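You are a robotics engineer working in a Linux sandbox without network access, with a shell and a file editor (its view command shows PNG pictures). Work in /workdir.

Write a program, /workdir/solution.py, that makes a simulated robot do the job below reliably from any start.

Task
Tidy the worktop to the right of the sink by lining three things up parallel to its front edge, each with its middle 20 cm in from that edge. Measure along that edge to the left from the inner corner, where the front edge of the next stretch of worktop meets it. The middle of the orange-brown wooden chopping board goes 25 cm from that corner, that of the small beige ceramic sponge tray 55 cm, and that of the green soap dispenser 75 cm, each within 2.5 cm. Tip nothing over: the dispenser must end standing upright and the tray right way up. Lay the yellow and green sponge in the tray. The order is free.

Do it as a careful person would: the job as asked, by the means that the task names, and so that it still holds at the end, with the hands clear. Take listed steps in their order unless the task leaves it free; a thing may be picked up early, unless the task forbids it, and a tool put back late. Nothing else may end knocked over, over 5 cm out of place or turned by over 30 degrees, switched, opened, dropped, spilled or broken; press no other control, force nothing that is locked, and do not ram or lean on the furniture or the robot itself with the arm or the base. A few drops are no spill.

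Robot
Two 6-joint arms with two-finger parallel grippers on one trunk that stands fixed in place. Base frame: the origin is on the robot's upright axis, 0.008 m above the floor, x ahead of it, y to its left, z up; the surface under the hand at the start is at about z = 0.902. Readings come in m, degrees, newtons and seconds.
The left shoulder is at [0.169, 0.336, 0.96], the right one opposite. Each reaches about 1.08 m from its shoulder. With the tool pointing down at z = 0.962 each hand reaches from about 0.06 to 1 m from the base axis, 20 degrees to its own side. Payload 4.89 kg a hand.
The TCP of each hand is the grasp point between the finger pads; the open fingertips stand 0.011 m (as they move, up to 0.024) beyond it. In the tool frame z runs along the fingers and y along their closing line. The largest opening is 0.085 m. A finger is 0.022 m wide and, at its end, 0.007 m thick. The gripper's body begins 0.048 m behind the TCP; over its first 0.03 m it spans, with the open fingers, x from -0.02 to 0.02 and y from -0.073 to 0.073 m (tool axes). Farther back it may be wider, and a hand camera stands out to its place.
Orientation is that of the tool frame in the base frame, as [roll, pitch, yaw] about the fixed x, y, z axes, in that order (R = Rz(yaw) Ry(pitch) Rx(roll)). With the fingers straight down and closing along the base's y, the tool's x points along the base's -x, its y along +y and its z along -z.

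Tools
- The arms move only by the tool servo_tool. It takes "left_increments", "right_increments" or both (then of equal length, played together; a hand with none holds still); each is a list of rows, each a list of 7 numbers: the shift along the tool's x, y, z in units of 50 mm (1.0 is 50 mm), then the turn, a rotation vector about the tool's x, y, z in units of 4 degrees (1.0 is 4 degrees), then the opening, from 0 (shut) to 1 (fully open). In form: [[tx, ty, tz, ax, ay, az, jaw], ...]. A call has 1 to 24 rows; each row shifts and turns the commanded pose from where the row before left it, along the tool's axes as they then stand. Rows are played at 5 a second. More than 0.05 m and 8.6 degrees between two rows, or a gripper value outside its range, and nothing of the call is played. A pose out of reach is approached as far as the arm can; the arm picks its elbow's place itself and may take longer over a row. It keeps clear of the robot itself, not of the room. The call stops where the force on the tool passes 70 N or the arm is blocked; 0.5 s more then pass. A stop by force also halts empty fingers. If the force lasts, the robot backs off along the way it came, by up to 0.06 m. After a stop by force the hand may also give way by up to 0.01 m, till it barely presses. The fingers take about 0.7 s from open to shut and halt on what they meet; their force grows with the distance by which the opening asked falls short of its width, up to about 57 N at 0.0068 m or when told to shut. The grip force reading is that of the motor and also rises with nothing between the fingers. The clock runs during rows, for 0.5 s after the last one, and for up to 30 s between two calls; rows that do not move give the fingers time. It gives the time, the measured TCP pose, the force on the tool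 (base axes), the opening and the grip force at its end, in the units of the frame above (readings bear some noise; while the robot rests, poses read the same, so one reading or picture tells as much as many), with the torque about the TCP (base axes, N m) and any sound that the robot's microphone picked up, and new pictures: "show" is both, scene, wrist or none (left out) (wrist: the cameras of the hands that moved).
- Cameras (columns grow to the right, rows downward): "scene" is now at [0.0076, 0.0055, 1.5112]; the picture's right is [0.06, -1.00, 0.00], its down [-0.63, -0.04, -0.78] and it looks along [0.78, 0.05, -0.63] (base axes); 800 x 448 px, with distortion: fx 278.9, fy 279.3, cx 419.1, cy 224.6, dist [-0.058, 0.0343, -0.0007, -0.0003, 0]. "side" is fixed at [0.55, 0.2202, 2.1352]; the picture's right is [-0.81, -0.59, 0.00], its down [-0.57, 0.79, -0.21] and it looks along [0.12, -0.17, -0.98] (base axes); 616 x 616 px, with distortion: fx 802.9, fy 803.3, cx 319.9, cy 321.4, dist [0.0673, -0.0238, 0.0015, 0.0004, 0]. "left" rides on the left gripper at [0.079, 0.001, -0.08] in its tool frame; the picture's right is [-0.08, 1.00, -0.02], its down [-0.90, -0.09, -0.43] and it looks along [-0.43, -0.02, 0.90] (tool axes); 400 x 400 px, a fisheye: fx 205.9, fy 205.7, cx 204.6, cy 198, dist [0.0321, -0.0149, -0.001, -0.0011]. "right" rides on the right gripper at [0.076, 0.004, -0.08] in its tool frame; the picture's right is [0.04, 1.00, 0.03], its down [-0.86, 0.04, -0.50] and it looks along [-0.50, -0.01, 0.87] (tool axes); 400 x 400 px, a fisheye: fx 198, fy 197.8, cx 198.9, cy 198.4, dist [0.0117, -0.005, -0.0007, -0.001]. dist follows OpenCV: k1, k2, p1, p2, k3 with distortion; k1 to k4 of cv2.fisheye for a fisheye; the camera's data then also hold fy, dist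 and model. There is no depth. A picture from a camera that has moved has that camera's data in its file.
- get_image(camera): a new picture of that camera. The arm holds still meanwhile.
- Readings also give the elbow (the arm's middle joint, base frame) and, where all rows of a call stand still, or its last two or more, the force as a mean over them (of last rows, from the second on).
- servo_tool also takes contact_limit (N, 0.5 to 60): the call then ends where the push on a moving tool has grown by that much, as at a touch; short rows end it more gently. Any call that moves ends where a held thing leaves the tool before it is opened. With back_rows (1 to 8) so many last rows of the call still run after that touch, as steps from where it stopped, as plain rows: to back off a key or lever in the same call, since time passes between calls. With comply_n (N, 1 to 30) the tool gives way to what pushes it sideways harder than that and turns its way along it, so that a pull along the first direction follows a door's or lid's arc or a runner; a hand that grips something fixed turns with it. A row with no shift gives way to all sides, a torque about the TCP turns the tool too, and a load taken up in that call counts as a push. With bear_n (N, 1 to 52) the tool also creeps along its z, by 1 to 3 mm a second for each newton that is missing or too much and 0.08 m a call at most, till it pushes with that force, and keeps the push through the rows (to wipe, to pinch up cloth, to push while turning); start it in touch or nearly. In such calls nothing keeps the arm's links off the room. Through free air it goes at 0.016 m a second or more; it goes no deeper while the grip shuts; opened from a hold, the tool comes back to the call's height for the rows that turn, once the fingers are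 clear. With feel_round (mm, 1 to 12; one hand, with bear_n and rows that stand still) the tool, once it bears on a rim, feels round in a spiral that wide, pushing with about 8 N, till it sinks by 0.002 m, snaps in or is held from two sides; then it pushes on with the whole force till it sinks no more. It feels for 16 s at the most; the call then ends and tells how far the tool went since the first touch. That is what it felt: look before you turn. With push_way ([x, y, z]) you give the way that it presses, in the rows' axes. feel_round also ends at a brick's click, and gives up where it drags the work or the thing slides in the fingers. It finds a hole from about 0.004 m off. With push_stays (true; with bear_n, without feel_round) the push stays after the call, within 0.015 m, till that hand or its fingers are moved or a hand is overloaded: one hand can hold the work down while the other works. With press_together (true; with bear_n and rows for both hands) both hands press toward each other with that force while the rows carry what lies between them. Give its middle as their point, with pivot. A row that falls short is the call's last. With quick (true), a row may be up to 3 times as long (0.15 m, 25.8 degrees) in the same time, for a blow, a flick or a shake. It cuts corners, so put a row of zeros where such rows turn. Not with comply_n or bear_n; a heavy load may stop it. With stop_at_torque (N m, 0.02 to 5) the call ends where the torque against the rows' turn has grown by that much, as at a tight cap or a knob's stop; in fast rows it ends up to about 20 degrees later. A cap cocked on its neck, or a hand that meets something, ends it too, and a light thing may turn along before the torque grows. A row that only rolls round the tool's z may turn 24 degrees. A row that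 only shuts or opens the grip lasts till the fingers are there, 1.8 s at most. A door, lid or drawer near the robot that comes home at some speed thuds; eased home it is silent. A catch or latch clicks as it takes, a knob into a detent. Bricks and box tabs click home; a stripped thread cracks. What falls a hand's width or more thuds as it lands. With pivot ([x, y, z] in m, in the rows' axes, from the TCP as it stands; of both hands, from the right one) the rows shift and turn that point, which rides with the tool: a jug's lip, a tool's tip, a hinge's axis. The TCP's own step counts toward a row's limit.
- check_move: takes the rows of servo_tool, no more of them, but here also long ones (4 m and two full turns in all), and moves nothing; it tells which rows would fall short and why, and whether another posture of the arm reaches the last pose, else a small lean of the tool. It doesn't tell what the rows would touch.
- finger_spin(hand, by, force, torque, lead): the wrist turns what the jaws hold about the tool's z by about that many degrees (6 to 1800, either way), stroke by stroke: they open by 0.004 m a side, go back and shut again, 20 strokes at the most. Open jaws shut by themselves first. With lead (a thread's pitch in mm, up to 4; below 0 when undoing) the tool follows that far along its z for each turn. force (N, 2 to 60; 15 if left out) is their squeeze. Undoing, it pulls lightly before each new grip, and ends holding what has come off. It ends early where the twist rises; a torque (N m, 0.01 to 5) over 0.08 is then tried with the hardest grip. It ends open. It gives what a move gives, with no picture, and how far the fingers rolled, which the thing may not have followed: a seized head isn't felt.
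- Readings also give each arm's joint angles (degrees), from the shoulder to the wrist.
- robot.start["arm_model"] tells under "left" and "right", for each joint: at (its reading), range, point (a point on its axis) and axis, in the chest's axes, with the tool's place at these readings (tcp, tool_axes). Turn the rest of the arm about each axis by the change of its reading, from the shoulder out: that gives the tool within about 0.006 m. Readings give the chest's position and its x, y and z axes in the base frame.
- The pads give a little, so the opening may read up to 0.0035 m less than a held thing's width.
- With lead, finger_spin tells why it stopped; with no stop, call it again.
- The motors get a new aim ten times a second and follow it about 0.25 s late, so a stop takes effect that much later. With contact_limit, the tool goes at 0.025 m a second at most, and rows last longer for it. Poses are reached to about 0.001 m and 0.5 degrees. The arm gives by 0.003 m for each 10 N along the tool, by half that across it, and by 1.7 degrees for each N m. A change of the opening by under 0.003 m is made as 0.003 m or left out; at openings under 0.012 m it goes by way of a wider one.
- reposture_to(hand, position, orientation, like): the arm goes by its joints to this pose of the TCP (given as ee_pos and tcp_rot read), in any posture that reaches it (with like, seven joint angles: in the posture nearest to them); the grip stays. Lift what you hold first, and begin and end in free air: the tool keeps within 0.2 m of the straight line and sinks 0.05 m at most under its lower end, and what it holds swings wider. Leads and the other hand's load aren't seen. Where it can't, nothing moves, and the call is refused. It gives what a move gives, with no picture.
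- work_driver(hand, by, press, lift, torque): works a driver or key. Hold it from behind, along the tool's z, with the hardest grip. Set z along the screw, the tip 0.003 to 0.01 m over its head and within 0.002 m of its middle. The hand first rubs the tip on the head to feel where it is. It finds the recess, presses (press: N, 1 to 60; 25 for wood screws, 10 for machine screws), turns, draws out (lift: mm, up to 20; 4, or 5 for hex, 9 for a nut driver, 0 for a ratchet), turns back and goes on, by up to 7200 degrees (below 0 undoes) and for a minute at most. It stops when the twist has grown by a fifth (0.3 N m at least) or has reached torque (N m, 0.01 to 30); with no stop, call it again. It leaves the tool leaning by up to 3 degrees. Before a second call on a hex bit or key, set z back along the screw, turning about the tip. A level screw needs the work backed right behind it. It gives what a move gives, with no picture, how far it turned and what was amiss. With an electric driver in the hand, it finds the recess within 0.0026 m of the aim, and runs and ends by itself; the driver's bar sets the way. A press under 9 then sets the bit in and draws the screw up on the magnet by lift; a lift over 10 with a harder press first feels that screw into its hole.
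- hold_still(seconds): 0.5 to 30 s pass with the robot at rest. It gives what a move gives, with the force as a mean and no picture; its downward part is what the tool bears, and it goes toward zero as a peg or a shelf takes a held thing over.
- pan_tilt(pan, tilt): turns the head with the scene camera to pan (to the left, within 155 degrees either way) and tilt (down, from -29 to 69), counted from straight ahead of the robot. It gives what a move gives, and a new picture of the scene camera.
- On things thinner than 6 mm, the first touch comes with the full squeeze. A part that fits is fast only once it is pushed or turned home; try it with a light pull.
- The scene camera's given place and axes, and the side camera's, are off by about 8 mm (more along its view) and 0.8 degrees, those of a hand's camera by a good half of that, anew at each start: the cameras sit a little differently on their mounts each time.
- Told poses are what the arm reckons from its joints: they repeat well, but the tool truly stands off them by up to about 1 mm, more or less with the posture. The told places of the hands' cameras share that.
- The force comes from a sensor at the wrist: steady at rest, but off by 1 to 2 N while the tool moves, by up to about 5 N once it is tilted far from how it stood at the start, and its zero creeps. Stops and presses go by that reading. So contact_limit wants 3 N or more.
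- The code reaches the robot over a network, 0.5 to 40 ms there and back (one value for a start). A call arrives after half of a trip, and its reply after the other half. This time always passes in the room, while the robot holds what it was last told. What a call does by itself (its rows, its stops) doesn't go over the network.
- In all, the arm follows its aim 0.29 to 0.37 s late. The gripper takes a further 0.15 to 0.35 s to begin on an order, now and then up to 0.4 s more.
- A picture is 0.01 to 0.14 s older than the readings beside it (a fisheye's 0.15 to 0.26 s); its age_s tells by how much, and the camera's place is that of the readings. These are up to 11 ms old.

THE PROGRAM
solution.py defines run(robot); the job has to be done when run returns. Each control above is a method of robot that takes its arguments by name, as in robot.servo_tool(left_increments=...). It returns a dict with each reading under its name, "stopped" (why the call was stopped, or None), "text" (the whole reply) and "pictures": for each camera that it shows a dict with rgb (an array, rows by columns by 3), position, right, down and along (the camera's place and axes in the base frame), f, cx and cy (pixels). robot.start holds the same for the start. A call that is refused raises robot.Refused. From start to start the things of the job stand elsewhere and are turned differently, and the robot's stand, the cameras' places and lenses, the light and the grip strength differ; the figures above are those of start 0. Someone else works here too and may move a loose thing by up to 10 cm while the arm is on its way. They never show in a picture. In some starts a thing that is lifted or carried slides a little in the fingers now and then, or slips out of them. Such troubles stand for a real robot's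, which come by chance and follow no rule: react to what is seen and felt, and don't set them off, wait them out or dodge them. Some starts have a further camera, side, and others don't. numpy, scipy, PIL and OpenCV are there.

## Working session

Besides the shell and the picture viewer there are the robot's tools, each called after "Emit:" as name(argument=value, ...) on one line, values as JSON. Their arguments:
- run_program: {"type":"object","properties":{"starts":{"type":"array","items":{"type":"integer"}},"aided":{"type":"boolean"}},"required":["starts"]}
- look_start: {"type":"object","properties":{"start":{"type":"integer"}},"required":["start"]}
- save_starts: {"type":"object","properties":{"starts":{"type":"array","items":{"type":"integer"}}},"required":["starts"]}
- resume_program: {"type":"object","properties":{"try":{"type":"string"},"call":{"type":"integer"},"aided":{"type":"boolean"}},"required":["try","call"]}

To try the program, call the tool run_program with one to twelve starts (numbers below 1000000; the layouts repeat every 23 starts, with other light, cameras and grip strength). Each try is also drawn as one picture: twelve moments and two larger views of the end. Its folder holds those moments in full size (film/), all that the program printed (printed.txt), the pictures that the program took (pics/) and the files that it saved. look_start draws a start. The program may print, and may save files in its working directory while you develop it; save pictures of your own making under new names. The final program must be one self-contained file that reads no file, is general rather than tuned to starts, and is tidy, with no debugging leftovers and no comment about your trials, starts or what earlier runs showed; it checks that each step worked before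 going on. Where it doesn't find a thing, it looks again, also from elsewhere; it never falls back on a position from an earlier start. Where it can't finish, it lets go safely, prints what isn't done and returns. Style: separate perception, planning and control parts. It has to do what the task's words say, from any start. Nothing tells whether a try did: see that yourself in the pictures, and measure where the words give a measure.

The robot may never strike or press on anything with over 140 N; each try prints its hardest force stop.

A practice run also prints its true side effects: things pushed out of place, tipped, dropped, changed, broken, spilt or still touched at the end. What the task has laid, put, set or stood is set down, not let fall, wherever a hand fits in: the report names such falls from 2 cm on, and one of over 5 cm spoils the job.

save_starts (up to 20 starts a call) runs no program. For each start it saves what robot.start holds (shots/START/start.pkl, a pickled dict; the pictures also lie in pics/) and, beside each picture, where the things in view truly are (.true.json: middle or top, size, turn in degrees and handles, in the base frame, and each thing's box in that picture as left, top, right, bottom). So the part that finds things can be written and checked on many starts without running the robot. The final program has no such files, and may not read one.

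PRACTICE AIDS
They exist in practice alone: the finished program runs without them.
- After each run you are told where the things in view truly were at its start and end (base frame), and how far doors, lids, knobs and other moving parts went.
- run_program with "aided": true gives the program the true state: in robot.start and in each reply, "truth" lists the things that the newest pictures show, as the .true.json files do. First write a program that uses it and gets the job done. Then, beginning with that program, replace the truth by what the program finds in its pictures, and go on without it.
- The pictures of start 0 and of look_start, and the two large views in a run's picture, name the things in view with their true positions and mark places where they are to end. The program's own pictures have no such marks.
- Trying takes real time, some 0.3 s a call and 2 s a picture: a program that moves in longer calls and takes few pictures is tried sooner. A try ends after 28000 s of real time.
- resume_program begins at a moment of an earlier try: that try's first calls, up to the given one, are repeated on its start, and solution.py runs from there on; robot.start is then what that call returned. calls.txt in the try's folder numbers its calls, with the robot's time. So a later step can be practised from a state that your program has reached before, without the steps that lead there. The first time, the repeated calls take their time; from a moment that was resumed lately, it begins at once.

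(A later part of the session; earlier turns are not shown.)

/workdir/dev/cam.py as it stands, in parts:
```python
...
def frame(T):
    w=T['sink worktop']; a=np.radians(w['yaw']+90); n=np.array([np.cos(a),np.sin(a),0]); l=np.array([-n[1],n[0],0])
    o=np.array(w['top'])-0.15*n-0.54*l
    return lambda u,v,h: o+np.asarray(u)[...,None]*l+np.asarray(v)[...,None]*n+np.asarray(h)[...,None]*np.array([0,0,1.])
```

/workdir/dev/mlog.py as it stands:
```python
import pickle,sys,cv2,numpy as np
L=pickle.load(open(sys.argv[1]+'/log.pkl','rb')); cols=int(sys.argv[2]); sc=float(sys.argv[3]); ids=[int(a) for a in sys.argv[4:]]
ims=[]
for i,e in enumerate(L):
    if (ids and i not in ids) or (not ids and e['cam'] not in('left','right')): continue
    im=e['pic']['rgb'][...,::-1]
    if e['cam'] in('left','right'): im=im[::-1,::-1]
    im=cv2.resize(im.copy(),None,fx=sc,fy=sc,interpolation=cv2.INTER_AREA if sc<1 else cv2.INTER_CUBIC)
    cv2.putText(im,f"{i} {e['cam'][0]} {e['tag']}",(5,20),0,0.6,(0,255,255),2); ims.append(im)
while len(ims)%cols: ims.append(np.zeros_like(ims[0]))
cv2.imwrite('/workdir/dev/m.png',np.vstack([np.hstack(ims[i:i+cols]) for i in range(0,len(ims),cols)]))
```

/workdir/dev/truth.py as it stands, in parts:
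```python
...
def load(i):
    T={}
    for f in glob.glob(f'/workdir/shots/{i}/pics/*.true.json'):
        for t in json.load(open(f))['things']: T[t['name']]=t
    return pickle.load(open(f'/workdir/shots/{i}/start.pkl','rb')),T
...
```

Emit:
run_program(starts=[1,3,4,6,8,11,13,15,19,22], aided=true)

```text
start 1: the program ran to its end; ended at 34 s after 26 calls; force stops 0; side effects: none; picture: runs/005_start1/film.png
truly, at the start (base frame, m): soap dispenser middle [0.804, 0.283, 1.001], turned -65.0 degrees; sink worktop top [0.541, -0.074, 0.918], turned -85.0 degrees; wooden chopping board middle [0.588, -0.151, 0.926], turned -65.0 degrees; sponge tray middle [0.765, 0.144, 0.93], turned -81.0 degrees; sponge middle [0.896, 0.014, 0.931]; soap dispenser pump middle [0.8, 0.292, 1.106], slid to -0.0 (shut 0.0, open 0.013); whisk middle [0.82, -0.151, 0.931], turned -61.0 degrees
truly, at the end (base frame, m): soap dispenser middle [0.804, 0.283, 1.001], turned -65.0 degrees; sink worktop top [0.541, -0.074, 0.918], turned -85.0 degrees; wooden chopping board middle [0.588, -0.151, 0.926], turned -65.0 degrees; sponge tray middle [0.765, 0.144, 0.93], turned -81.0 degrees; sponge middle [0.896, 0.014, 0.931]; whisk middle [0.82, -0.151, 0.931], turned -61.0 degrees; worktop socket left switch middle [1.046, -0.387, 1.145], turned to 10.0 degrees (shut -10.0, open 10.0); worktop socket right switch middle [1.047, -0.409, 1.145], turned to 10.0 degrees (shut -10.0, open 10.0)
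truly, parts that move: soap dispenser pump slides from 0 (shut) to 13 (open) mm: -0 at the start, -0 to -0 on the way, -0 at the end; air fryer heat dial turns from 0 (shut) to 240 (open) degrees: 0 at the start, 0 to 0 on the way, 0 at the end; air fryer drawer slides from 0 (shut) to 240 (open) mm: 0 at the start, 0 to 0 on the way, 0 at the end; air fryer timer dial turns from 0 (shut) to 270 (open) degrees: 0 at the start, 0 to 0 on the way, 0 at the end; worktop socket left switch turns from -10 (shut) to 10 (open) degrees: 10 at the start, 10 to 10 on the way, 10 at the end; worktop socket right switch turns from -10 (shut) to 10 (open) degrees: 10 at the start, 10 to 10 on the way, 10 at the end
[]

start 3: the program ran to its end; ended at 32 s after 26 calls; force stops 0; side effects: none; picture: runs/005_start3/film.png
truly, at the start (base frame, m): soap dispenser middle [0.811, 0.11, 0.99], turned 80.0 degrees; sink worktop top [0.458, -0.12, 0.906], turned -97.0 degrees; wooden chopping board middle [0.417, -0.183, 0.915], turned -77.0 degrees; sponge tray middle [0.654, 0.098, 0.919], turned -93.0 degrees; sponge middle [0.81, -0.203, 0.919]; whisk middle [0.659, -0.138, 0.922], turned -101.0 degrees
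truly, at the end (base frame, m): soap dispenser middle [0.811, 0.11, 0.99], turned 80.0 degrees; sink worktop top [0.458, -0.12, 0.906], turned -97.0 degrees; wooden chopping board middle [0.417, -0.183, 0.915], turned -77.0 degrees; sponge tray middle [0.654, 0.098, 0.919], turned -93.0 degrees; sponge middle [0.81, -0.203, 0.919]; whisk middle [0.659, -0.138, 0.922], turned -101.0 degrees; worktop socket left switch middle [0.892, -0.524, 1.134], turned to 10.0 degrees (shut -10.0, open 10.0); worktop socket right switch middle [0.889, -0.546, 1.134], turned to 10.0 degrees (shut -10.0, open 10.0)
truly, parts that move: soap dispenser pump slides from 0 (shut) to 13 (open) mm: -0 at the start, -0 to -0 on the way, -0 at the end; air fryer heat dial turns from 0 (shut) to 240 (open) degrees: 0 at the start, 0 to 0 on the way, 0 at the end; air fryer drawer slides from 0 (shut) to 240 (open) mm: 0 at the start, 0 to 0 on the way, 0 at the end; worktop socket left switch turns from -10 (shut) to 10 (open) degrees: 10 at the start, 10 to 10 on the way, 10 at the end; worktop socket right switch turns from -10 (shut) to 10 (open) degrees: 10 at the start, 10 to 10 on the way, 10 at the end
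[]

start 4: the program ran to its end; ended at 32 s after 26 calls; force stops 0; side effects: none; picture: runs/005_start4/film.png
truly, at the start (base frame, m): soap dispenser middle [0.884, 0.254, 0.99], turned 72.0 degrees; sink worktop top [0.473, -0.048, 0.907], turned -88.0 degrees; wooden chopping board middle [0.496, -0.094, 0.915], turned -68.0 degrees; sponge tray middle [0.628, 0.192, 0.92], turned -84.0 degrees; sponge middle [0.9, -0.113, 0.92]; whisk middle [0.736, -0.13, 0.921], turned -94.0 degrees; worktop socket left switch middle [0.964, -0.381, 1.134], turned to 10.0 degrees (shut -10.0, open 10.0); worktop socket right switch middle [0.965, -0.403, 1.134], turned to 10.0 degrees (shut -10.0, open 10.0); soap dispenser pump middle [0.881, 0.245, 1.095], slid to -0.0 (shut 0.0, open 0.013)
truly, at the end (base frame, m): soap dispenser middle [0.884, 0.254, 0.99], turned 72.0 degrees; sink worktop top [0.473, -0.048, 0.907], turned -88.0 degrees; wooden chopping board middle [0.496, -0.094, 0.915], turned -68.0 degrees; sponge tray middle [0.628, 0.192, 0.92], turned -84.0 degrees; sponge middle [0.9, -0.113, 0.92]; whisk middle [0.736, -0.13, 0.921], turned -94.0 degrees; worktop socket left switch middle [0.964, -0.381, 1.134], turned to 10.0 degrees (shut -10.0, open 10.0); worktop socket right switch middle [0.965, -0.403, 1.134], turned to 10.0 degrees (shut -10.0, open 10.0); mixer tap spout middle [0.774, 0.761, 1.168], turned to 42.0 degrees (shut 0.0, open 60.0)
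truly, parts that move: worktop socket left switch turns from -10 (shut) to 10 (open) degrees: 10 at the start, 10 to 10 on the way, 10 at the end; worktop socket right switch turns from -10 (shut) to 10 (open) degrees: 10 at the start, 10 to 10 on the way, 10 at the end; soap dispenser pump slides from 0 (shut) to 13 (open) mm: -0 at the start, -0 to -0 on the way, -0 at the end; mixer tap spout turns from 0 (shut) to 60 (open) degrees: 42 at the start, 42 to 42 on the way, 42 at the end; air fryer drawer slides from 0 (shut) to 240 (open) mm: 0 at the start, 0 to 0 on the way, 0 at the end; air fryer heat dial turns from 0 (shut) to 240 (open) degrees: 0 at the start, 0 to 0 on the way, 0 at the end
[]

start 6: the program ran to its end; ended at 31 s after 26 calls; force stops 0; side effects: none; picture: runs/005_start6/film.png
truly, at the start (base frame, m): soap dispenser middle [0.921, 0.305, 0.997], turned 113.0 degrees; sink worktop top [0.491, -0.027, 0.913], turned -91.0 degrees; wooden chopping board middle [0.464, -0.319, 0.922], turned -71.0 degrees; sponge tray middle [0.683, 0.243, 0.926], turned -87.0 degrees; sponge middle [0.858, 0.207, 0.926]; whisk middle [0.744, -0.047, 0.928], turned -131.0 degrees; soap dispenser pump middle [0.925, 0.296, 1.102], slid to -0.0 (shut 0.0, open 0.013)
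truly, at the end (base frame, m): soap dispenser middle [0.921, 0.305, 0.997], turned 113.0 degrees; sink worktop top [0.491, -0.027, 0.913], turned -91.0 degrees; wooden chopping board middle [0.464, -0.319, 0.922], turned -71.0 degrees; sponge tray middle [0.683, 0.243, 0.926], turned -87.0 degrees; sponge middle [0.858, 0.207, 0.926]; whisk middle [0.744, -0.047, 0.928], turned -131.0 degrees; worktop socket left switch middle [0.962, -0.387, 1.141], turned to 10.0 degrees (shut -10.0, open 10.0); worktop socket right switch middle [0.961, -0.409, 1.141], turned to 10.0 degrees (shut -10.0, open 10.0)
truly, parts that move: soap dispenser pump slides from 0 (shut) to 13 (open) mm: -0 at the start, -0 to -0 on the way, -0 at the end; air fryer heat dial turns from 0 (shut) to 240 (open) degrees: 0 at the start, 0 to 0 on the way, 0 at the end; air fryer drawer slides from 0 (shut) to 240 (open) mm: 0 at the start, 0 to 0 on the way, 0 at the end; worktop socket left switch turns from -10 (shut) to 10 (open) degrees: 10 at the start, 10 to 10 on the way, 10 at the end; worktop socket right switch turns from -10 (shut) to 10 (open) degrees: 10 at the start, 10 to 10 on the way, 10 at the end
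[]

start 8: the program ran to its end; ended at 34 s after 26 calls; force stops 0; side effects: none; picture: runs/005_start8/film.png
truly, at the start (base frame, m): soap dispenser middle [0.89, 0.079, 0.984], turned -22.0 degrees; sink worktop top [0.456, -0.196, 0.9], turned -95.0 degrees; wooden chopping board middle [0.402, -0.457, 0.909], turned -75.0 degrees; sponge tray middle [0.663, 0.025, 0.913], turned -91.0 degrees; sponge middle [0.871, -0.217, 0.914]; whisk middle [0.661, -0.244, 0.916], turned -138.0 degrees
truly, at the end (base frame, m): soap dispenser middle [0.89, 0.079, 0.984], turned -22.0 degrees; sink worktop top [0.456, -0.196, 0.9], turned -95.0 degrees; wooden chopping board middle [0.402, -0.457, 0.909], turned -75.0 degrees; sponge tray middle [0.663, 0.025, 0.913], turned -91.0 degrees; sponge middle [0.871, -0.217, 0.914]; whisk middle [0.661, -0.244, 0.916], turned -138.0 degrees; worktop socket left switch middle [0.899, -0.59, 1.128], turned to 10.0 degrees (shut -10.0, open 10.0); worktop socket right switch middle [0.897, -0.612, 1.128], turned to 10.0 degrees (shut -10.0, open 10.0)
truly, parts that move: soap dispenser pump slides from 0 (shut) to 13 (open) mm: -0 at the start, -0 to -0 on the way, -0 at the end; air fryer heat dial turns from 0 (shut) to 240 (open) degrees: 0 at the start, 0 to 0 on the way, 0 at the end; air fryer drawer slides from 0 (shut) to 240 (open) mm: 0 at the start, 0 to 0 on the way, 0 at the end; air fryer timer dial turns from 0 (shut) to 270 (open) degrees: 0 at the start, 0 to 0 on the way, 0 at the end; worktop socket left switch turns from -10 (shut) to 10 (open) degrees: 10 at the start, 10 to 10 on the way, 10 at the end; worktop socket right switch turns from -10 (shut) to 10 (open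) degrees: 10 at the start, 10 to 10 on the way, 10 at the end
[]

start 11: the program ran to its end; ended at 31 s after 26 calls; force stops 0; side effects: none; picture: runs/005_start11/film.png
truly, at the start (base frame, m): soap dispenser middle [0.923, 0.328, 0.991], turned -21.0 degrees; sink worktop top [0.589, -0.019, 0.907], turned -85.0 degrees; wooden chopping board middle [0.542, -0.056, 0.916], turned -65.0 degrees; sponge tray middle [0.782, 0.219, 0.92], turned -81.0 degrees; sponge middle [0.98, -0.064, 0.92]
truly, at the end (base frame, m): soap dispenser middle [0.923, 0.328, 0.991], turned -21.0 degrees; sink worktop top [0.589, -0.019, 0.907], turned -85.0 degrees; wooden chopping board middle [0.542, -0.056, 0.916], turned -65.0 degrees; sponge tray middle [0.782, 0.219, 0.92], turned -81.0 degrees; sponge middle [0.98, -0.064, 0.92]; whisk middle [0.846, -0.065, 0.923], turned -108.0 degrees; worktop socket left switch middle [1.097, -0.325, 1.135], turned to 10.0 degrees (shut -10.0, open 10.0); worktop socket right switch middle [1.099, -0.347, 1.135], turned to 10.0 degrees (shut -10.0, open 10.0)
truly, parts that move: air fryer heat dial turns from 0 (shut) to 240 (open) degrees: 0 at the start, 0 to 0 on the way, 0 at the end; air fryer drawer slides from 0 (shut) to 240 (open) mm: 0 at the start, 0 to 0 on the way, 0 at the end; soap dispenser pump slides from 0 (shut) to 13 (open) mm: -0 at the start, -0 to -0 on the way, -0 at the end; worktop socket left switch turns from -10 (shut) to 10 (open) degrees: 10 at the start, 10 to 10 on the way, 10 at the end; worktop socket right switch turns from -10 (shut) to 10 (open) degrees: 10 at the start, 10 to 10 on the way, 10 at the end
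[]

start 13: the program ran to its end; ended at 30 s after 26 calls; force stops 0; side effects: none; picture: runs/005_start13/film.png
truly, at the start (base frame, m): soap dispenser middle [0.913, 0.24, 0.986], turned -69.0 degrees; sink worktop top [0.484, -0.014, 0.903], turned -86.0 degrees; wooden chopping board middle [0.571, -0.189, 0.911], turned -66.0 degrees; sponge tray middle [0.728, 0.205, 0.916], turned -82.0 degrees; sponge middle [0.852, 0.019, 0.916]; worktop socket left switch middle [0.984, -0.332, 1.131], turned to 10.0 degrees (shut -10.0, open 10.0); worktop socket right switch middle [0.986, -0.354, 1.131], turned to 10.0 degrees (shut -10.0, open 10.0); whisk middle [0.745, -0.03, 0.918], turned -97.0 degrees; mixer tap spout middle [0.761, 0.803, 1.165], turned to 42.0 degrees (shut 0.0, open 60.0)
truly, at the end (base frame, m): soap dispenser middle [0.913, 0.24, 0.986], turned -69.0 degrees; sink worktop top [0.484, -0.014, 0.903], turned -86.0 degrees; wooden chopping board middle [0.571, -0.189, 0.911], turned -66.0 degrees; sponge tray middle [0.728, 0.205, 0.916], turned -82.0 degrees; sponge middle [0.852, 0.019, 0.916]; whisk middle [0.745, -0.03, 0.918], turned -97.0 degrees; worktop socket right switch middle [0.986, -0.354, 1.131], turned to 10.0 degrees (shut -10.0, open 10.0); mixer tap spout middle [0.761, 0.803, 1.165], turned to 42.0 degrees (shut 0.0, open 60.0)
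truly, parts that move: worktop socket left switch turns from -10 (shut) to 10 (open) degrees: 10 at the start, 10 to 10 on the way, 10 at the end; worktop socket right switch turns from -10 (shut) to 10 (open) degrees: 10 at the start, 10 to 10 on the way, 10 at the end; mixer tap spout turns from 0 (shut) to 60 (open) degrees: 42 at the start, 42 to 42 on the way, 42 at the end; air fryer heat dial turns from 0 (shut) to 240 (open) degrees: 0 at the start, 0 to 0 on the way, 0 at the end; air fryer drawer slides from 0 (shut) to 240 (open) mm: 0 at the start, 0 to 0 on the way, 0 at the end; air fryer timer dial turns from 0 (shut) to 270 (open) degrees: 0 at the start, 0 to 0 on the way, 0 at the end; soap dispenser pump slides from 0 (shut) to 13 (open) mm: -0 at the start, -0 to -0 on the way, -0 at the end
[]

start 15: the program ran to its end; ended at 32 s after 26 calls; force stops 0; side effects: none; picture: runs/005_start15/film.png
truly, at the start (base frame, m): soap dispenser middle [0.823, 0.33, 0.999], turned -105.0 degrees; sink worktop top [0.493, -0.026, 0.915], turned -91.0 degrees; wooden chopping board middle [0.469, -0.111, 0.924], turned -71.0 degrees; sponge tray middle [0.692, 0.276, 0.928], turned -87.0 degrees; sponge middle [0.82, 0.182, 0.928]; soap dispenser pump middle [0.825, 0.34, 1.103], slid to -0.0 (shut 0.0, open 0.013); whisk middle [0.756, -0.072, 0.929], turned -147.0 degrees
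truly, at the end (base frame, m): soap dispenser middle [0.823, 0.33, 0.999], turned -105.0 degrees; sink worktop top [0.493, -0.026, 0.915], turned -91.0 degrees; wooden chopping board middle [0.469, -0.111, 0.924], turned -71.0 degrees; sponge tray middle [0.692, 0.276, 0.928], turned -87.0 degrees; sponge middle [0.82, 0.182, 0.928]; whisk middle [0.756, -0.072, 0.929], turned -147.0 degrees; worktop socket left switch middle [0.964, -0.386, 1.143], turned to 10.0 degrees (shut -10.0, open 10.0); worktop socket right switch middle [0.964, -0.408, 1.143], turned to 10.0 degrees (shut -10.0, open 10.0)
truly, parts that move: soap dispenser pump slides from 0 (shut) to 13 (open) mm: -0 at the start, -0 to -0 on the way, -0 at the end; air fryer heat dial turns from 0 (shut) to 240 (open) degrees: 0 at the start, 0 to 0 on the way, 0 at the end; air fryer drawer slides from 0 (shut) to 240 (open) mm: 0 at the start, 0 to 0 on the way, 0 at the end; worktop socket left switch turns from -10 (shut) to 10 (open) degrees: 10 at the start, 10 to 10 on the way, 10 at the end; worktop socket right switch turns from -10 (shut) to 10 (open) degrees: 10 at the start, 10 to 10 on the way, 10 at the end
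[]

start 19: the program ran to its end; ended at 34 s after 26 calls; force stops 0; side effects: none; picture: runs/005_start19/film.png
truly, at the start (base frame, m): soap dispenser middle [0.865, 0.105, 0.993], turned -167.0 degrees; sink worktop top [0.403, -0.137, 0.91], turned -95.0 degrees; wooden chopping board middle [0.381, -0.244, 0.918], turned -75.0 degrees; sponge tray middle [0.663, 0.093, 0.923], turned -91.0 degrees; sponge middle [0.83, -0.029, 0.923]; whisk middle [0.645, -0.266, 0.924], turned -132.0 degrees; soap dispenser pump middle [0.874, 0.107, 1.098], slid to -0.0 (shut 0.0, open 0.013)
truly, at the end (base frame, m): soap dispenser middle [0.865, 0.105, 0.993], turned -167.0 degrees; sink worktop top [0.403, -0.137, 0.91], turned -95.0 degrees; wooden chopping board middle [0.381, -0.244, 0.918], turned -75.0 degrees; sponge tray middle [0.663, 0.093, 0.923], turned -91.0 degrees; sponge middle [0.83, -0.029, 0.923]; whisk middle [0.645, -0.266, 0.924], turned -132.0 degrees; mixer tap spout middle [0.809, 0.624, 1.172], turned to 42.0 degrees (shut 0.0, open 60.0)
truly, parts that move: soap dispenser pump slides from 0 (shut) to 13 (open) mm: -0 at the start, -0 to -0 on the way, -0 at the end; mixer tap spout turns from 0 (shut) to 60 (open) degrees: 42 at the start, 42 to 42 on the way, 42 at the end
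['STOP stopped in row 3 (right hand): the arm was blocked; the commanded pose is now the measured one']

start 22: the program ran to its end; ended at 32 s after 26 calls; force stops 0; side effects: none; picture: runs/005_start22/film.png
truly, at the start (base frame, m): soap dispenser middle [0.794, 0.26, 0.986], turned 35.0 degrees; sink worktop top [0.39, -0.068, 0.902], turned -88.0 degrees; wooden chopping board middle [0.394, -0.191, 0.911], turned -68.0 degrees; sponge tray middle [0.573, 0.206, 0.915], turned -84.0 degrees; sponge middle [0.737, -0.046, 0.915]; soap dispenser pump middle [0.786, 0.255, 1.091], slid to -0.0 (shut 0.0, open 0.013); whisk middle [0.629, -0.077, 0.917], turned -100.0 degrees; worktop socket left switch middle [0.877, -0.406, 1.13], turned to 10.0 degrees (shut -10.0, open 10.0); worktop socket right switch middle [0.878, -0.428, 1.13], turned to 10.0 degrees (shut -10.0, open 10.0)
truly, at the end (base frame, m): soap dispenser middle [0.794, 0.26, 0.986], turned 35.0 degrees; sink worktop top [0.39, -0.068, 0.902], turned -88.0 degrees; wooden chopping board middle [0.394, -0.191, 0.911], turned -68.0 degrees; sponge tray middle [0.573, 0.206, 0.915], turned -84.0 degrees; sponge middle [0.737, -0.046, 0.915]; whisk middle [0.629, -0.077, 0.917], turned -100.0 degrees; mixer tap spout middle [0.699, 0.738, 1.164], turned to 42.0 degrees (shut 0.0, open 60.0); worktop socket left switch middle [0.877, -0.406, 1.13], turned to 10.0 degrees (shut -10.0, open 10.0); worktop socket right switch middle [0.878, -0.428, 1.13], turned to 10.0 degrees (shut -10.0, open 10.0)
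truly, parts that move: soap dispenser pump slides from 0 (shut) to 13 (open) mm: -0 at the start, -0 to -0 on the way, -0 at the end; worktop socket left switch turns from -10 (shut) to 10 (open) degrees: 10 at the start, 10 to 10 on the way, 10 at the end; worktop socket right switch turns from -10 (shut) to 10 (open) degrees: 10 at the start, 10 to 10 on the way, 10 at the end; mixer tap spout turns from 0 (shut) to 60 (open) degrees: 42 at the start, 42 to 42 on the way, 42 at the end; air fryer heat dial turns from 0 (shut) to 240 (open) degrees: 0 at the start, 0 to 0 on the way, 0 at the end; air fryer drawer slides from 0 (shut) to 240 (open) mm: 0 at the start, 0 to 0 on the way, 0 at the end; air fryer timer dial turns from 0 (shut) to 270 (open) degrees: 0 at the start, 0 to 0 on the way, 0 at the end
[]
```

```bash
cd /workdir; cat > dev/t3.py <<'EOF'
import pickle,sys; sys.path.insert(0,'dev')
from cam import *
for s in (19,22):
    L=pickle.load(open(f'runs/005_start{s}/log.pkl','rb')); W=frame(L[0]['T'])
    print(W(0.2,0.09,0.27),W(-0.02,0.11,0.22))
    for e in L:
        if e['cam']=='right': print(e['tag'],e['st']['right_ee_pos'],e['st']['right_tcp_rot'],e['st']['right_joint angles'],e['st']['right_elbow'],e['st']['right_force'])
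EOF
python3 dev/t3.py; python3 dev/mlog.py runs/005_start19 5 0.8
```

```text
[ 0.31359537 -0.47047685  1.18      ] [ 0.314345  -0.6913828  1.13     ]
start [0.4805, -0.2899, 1.1995] [179.9, 0.1, 179.8] [-0.6, -9.2, 0.0, 90.1, 81.0, 89.9, -0.4] [-0.008, -0.4119, 1.3789] [0.0, 0.0, 0.0]
R2 [0.5398, -0.1001, 1.1898] [-179.8, -15.1, -140.1] [22.3, 20.2, 0.0, 56.6, 62.5, 94.7, -17.0] [0.1931, -0.3581, 1.3589] [0.3, -0.2, 0.3]
R3 [0.4408, -0.3193, 1.1891] [-180.0, -5.2, 140.1] [-7.0, -13.9, 0.0, 94.3, 76.1, 87.1, 32.8] [-0.0409, -0.401, 1.3729] [0.1, 0.3, 0.1]
R4 [0.3126, -0.4794, 1.1798] [180.0, 0.2, 175.1] [-44.5, -36.4, 0.0, 108.6, 72.4, 89.9, -39.5] [-0.115, -0.238, 1.302] [0.1, 0.0, -0.1]
R5 [0.3133, -0.5303, 1.1673] [179.6, 0.3, 175.1] [-52.9, -34.0, 0.0, 109.7, 75.5, 89.6, -48.0] [-0.0779, -0.226, 1.3119] [0.7, 0.6, -0.3]
R6 [0.5214, -0.2883, 1.1794] [179.8, 19.8, -175.3] [-1.5, -15.0, 0.0, 104.6, 109.2, 87.7, -5.9] [-0.0502, -0.4099, 1.371] [0.1, -0.3, -0.4]
[ 0.34190238 -0.40988685  1.172     ] [ 0.36956809 -0.62905484  1.122     ]
start [0.516, -0.2191, 1.1984] [180.0, 0.0, -180.0] [8.2, -1.1, 0.0, 83.0, 81.9, 90.0, 8.2] [0.0511, -0.4142, 1.3849] [0.0, 0.0, 0.0]
R2 [0.5394, -0.1002, 1.1899] [-179.8, -15.1, -140.2] [22.3, 20.1, 0.0, 56.7, 62.4, 94.7, -17.0] [0.1931, -0.3581, 1.3589] [0.1, -0.7, 0.5]
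R3 [0.4411, -0.3199, 1.1893] [-179.9, -5.2, 140.3] [-7.0, -13.8, 0.0, 94.2, 76.0, 87.2, 32.7] [-0.04, -0.4011, 1.3731] [0.5, 0.1, -0.1]
R4 [0.3441, -0.4803, 1.1713] [179.9, 0.0, -178.4] [-39.6, -31.7, 0.0, 108.2, 76.4, 89.9, -41.2] [-0.1079, -0.2721, 1.3209] [0.8, 0.3, 0.0]
R5 [0.3701, -0.6296, 1.1215] [180.0, 0.1, -177.8] [-55.1, -19.6, 0.0, 109.2, 89.5, 89.9, -57.3] [-0.016, -0.2989, 1.3599] [-0.1, 0.2, 0.1]
R6 [0.5243, -0.2033, 1.1716] [179.9, 20.0, -168.0] [9.4, -10.2, 0.0, 102.1, 111.9, 89.0, -2.5] [-0.0149, -0.4248, 1.3779] [-0.2, -0.1, -1.1]
```

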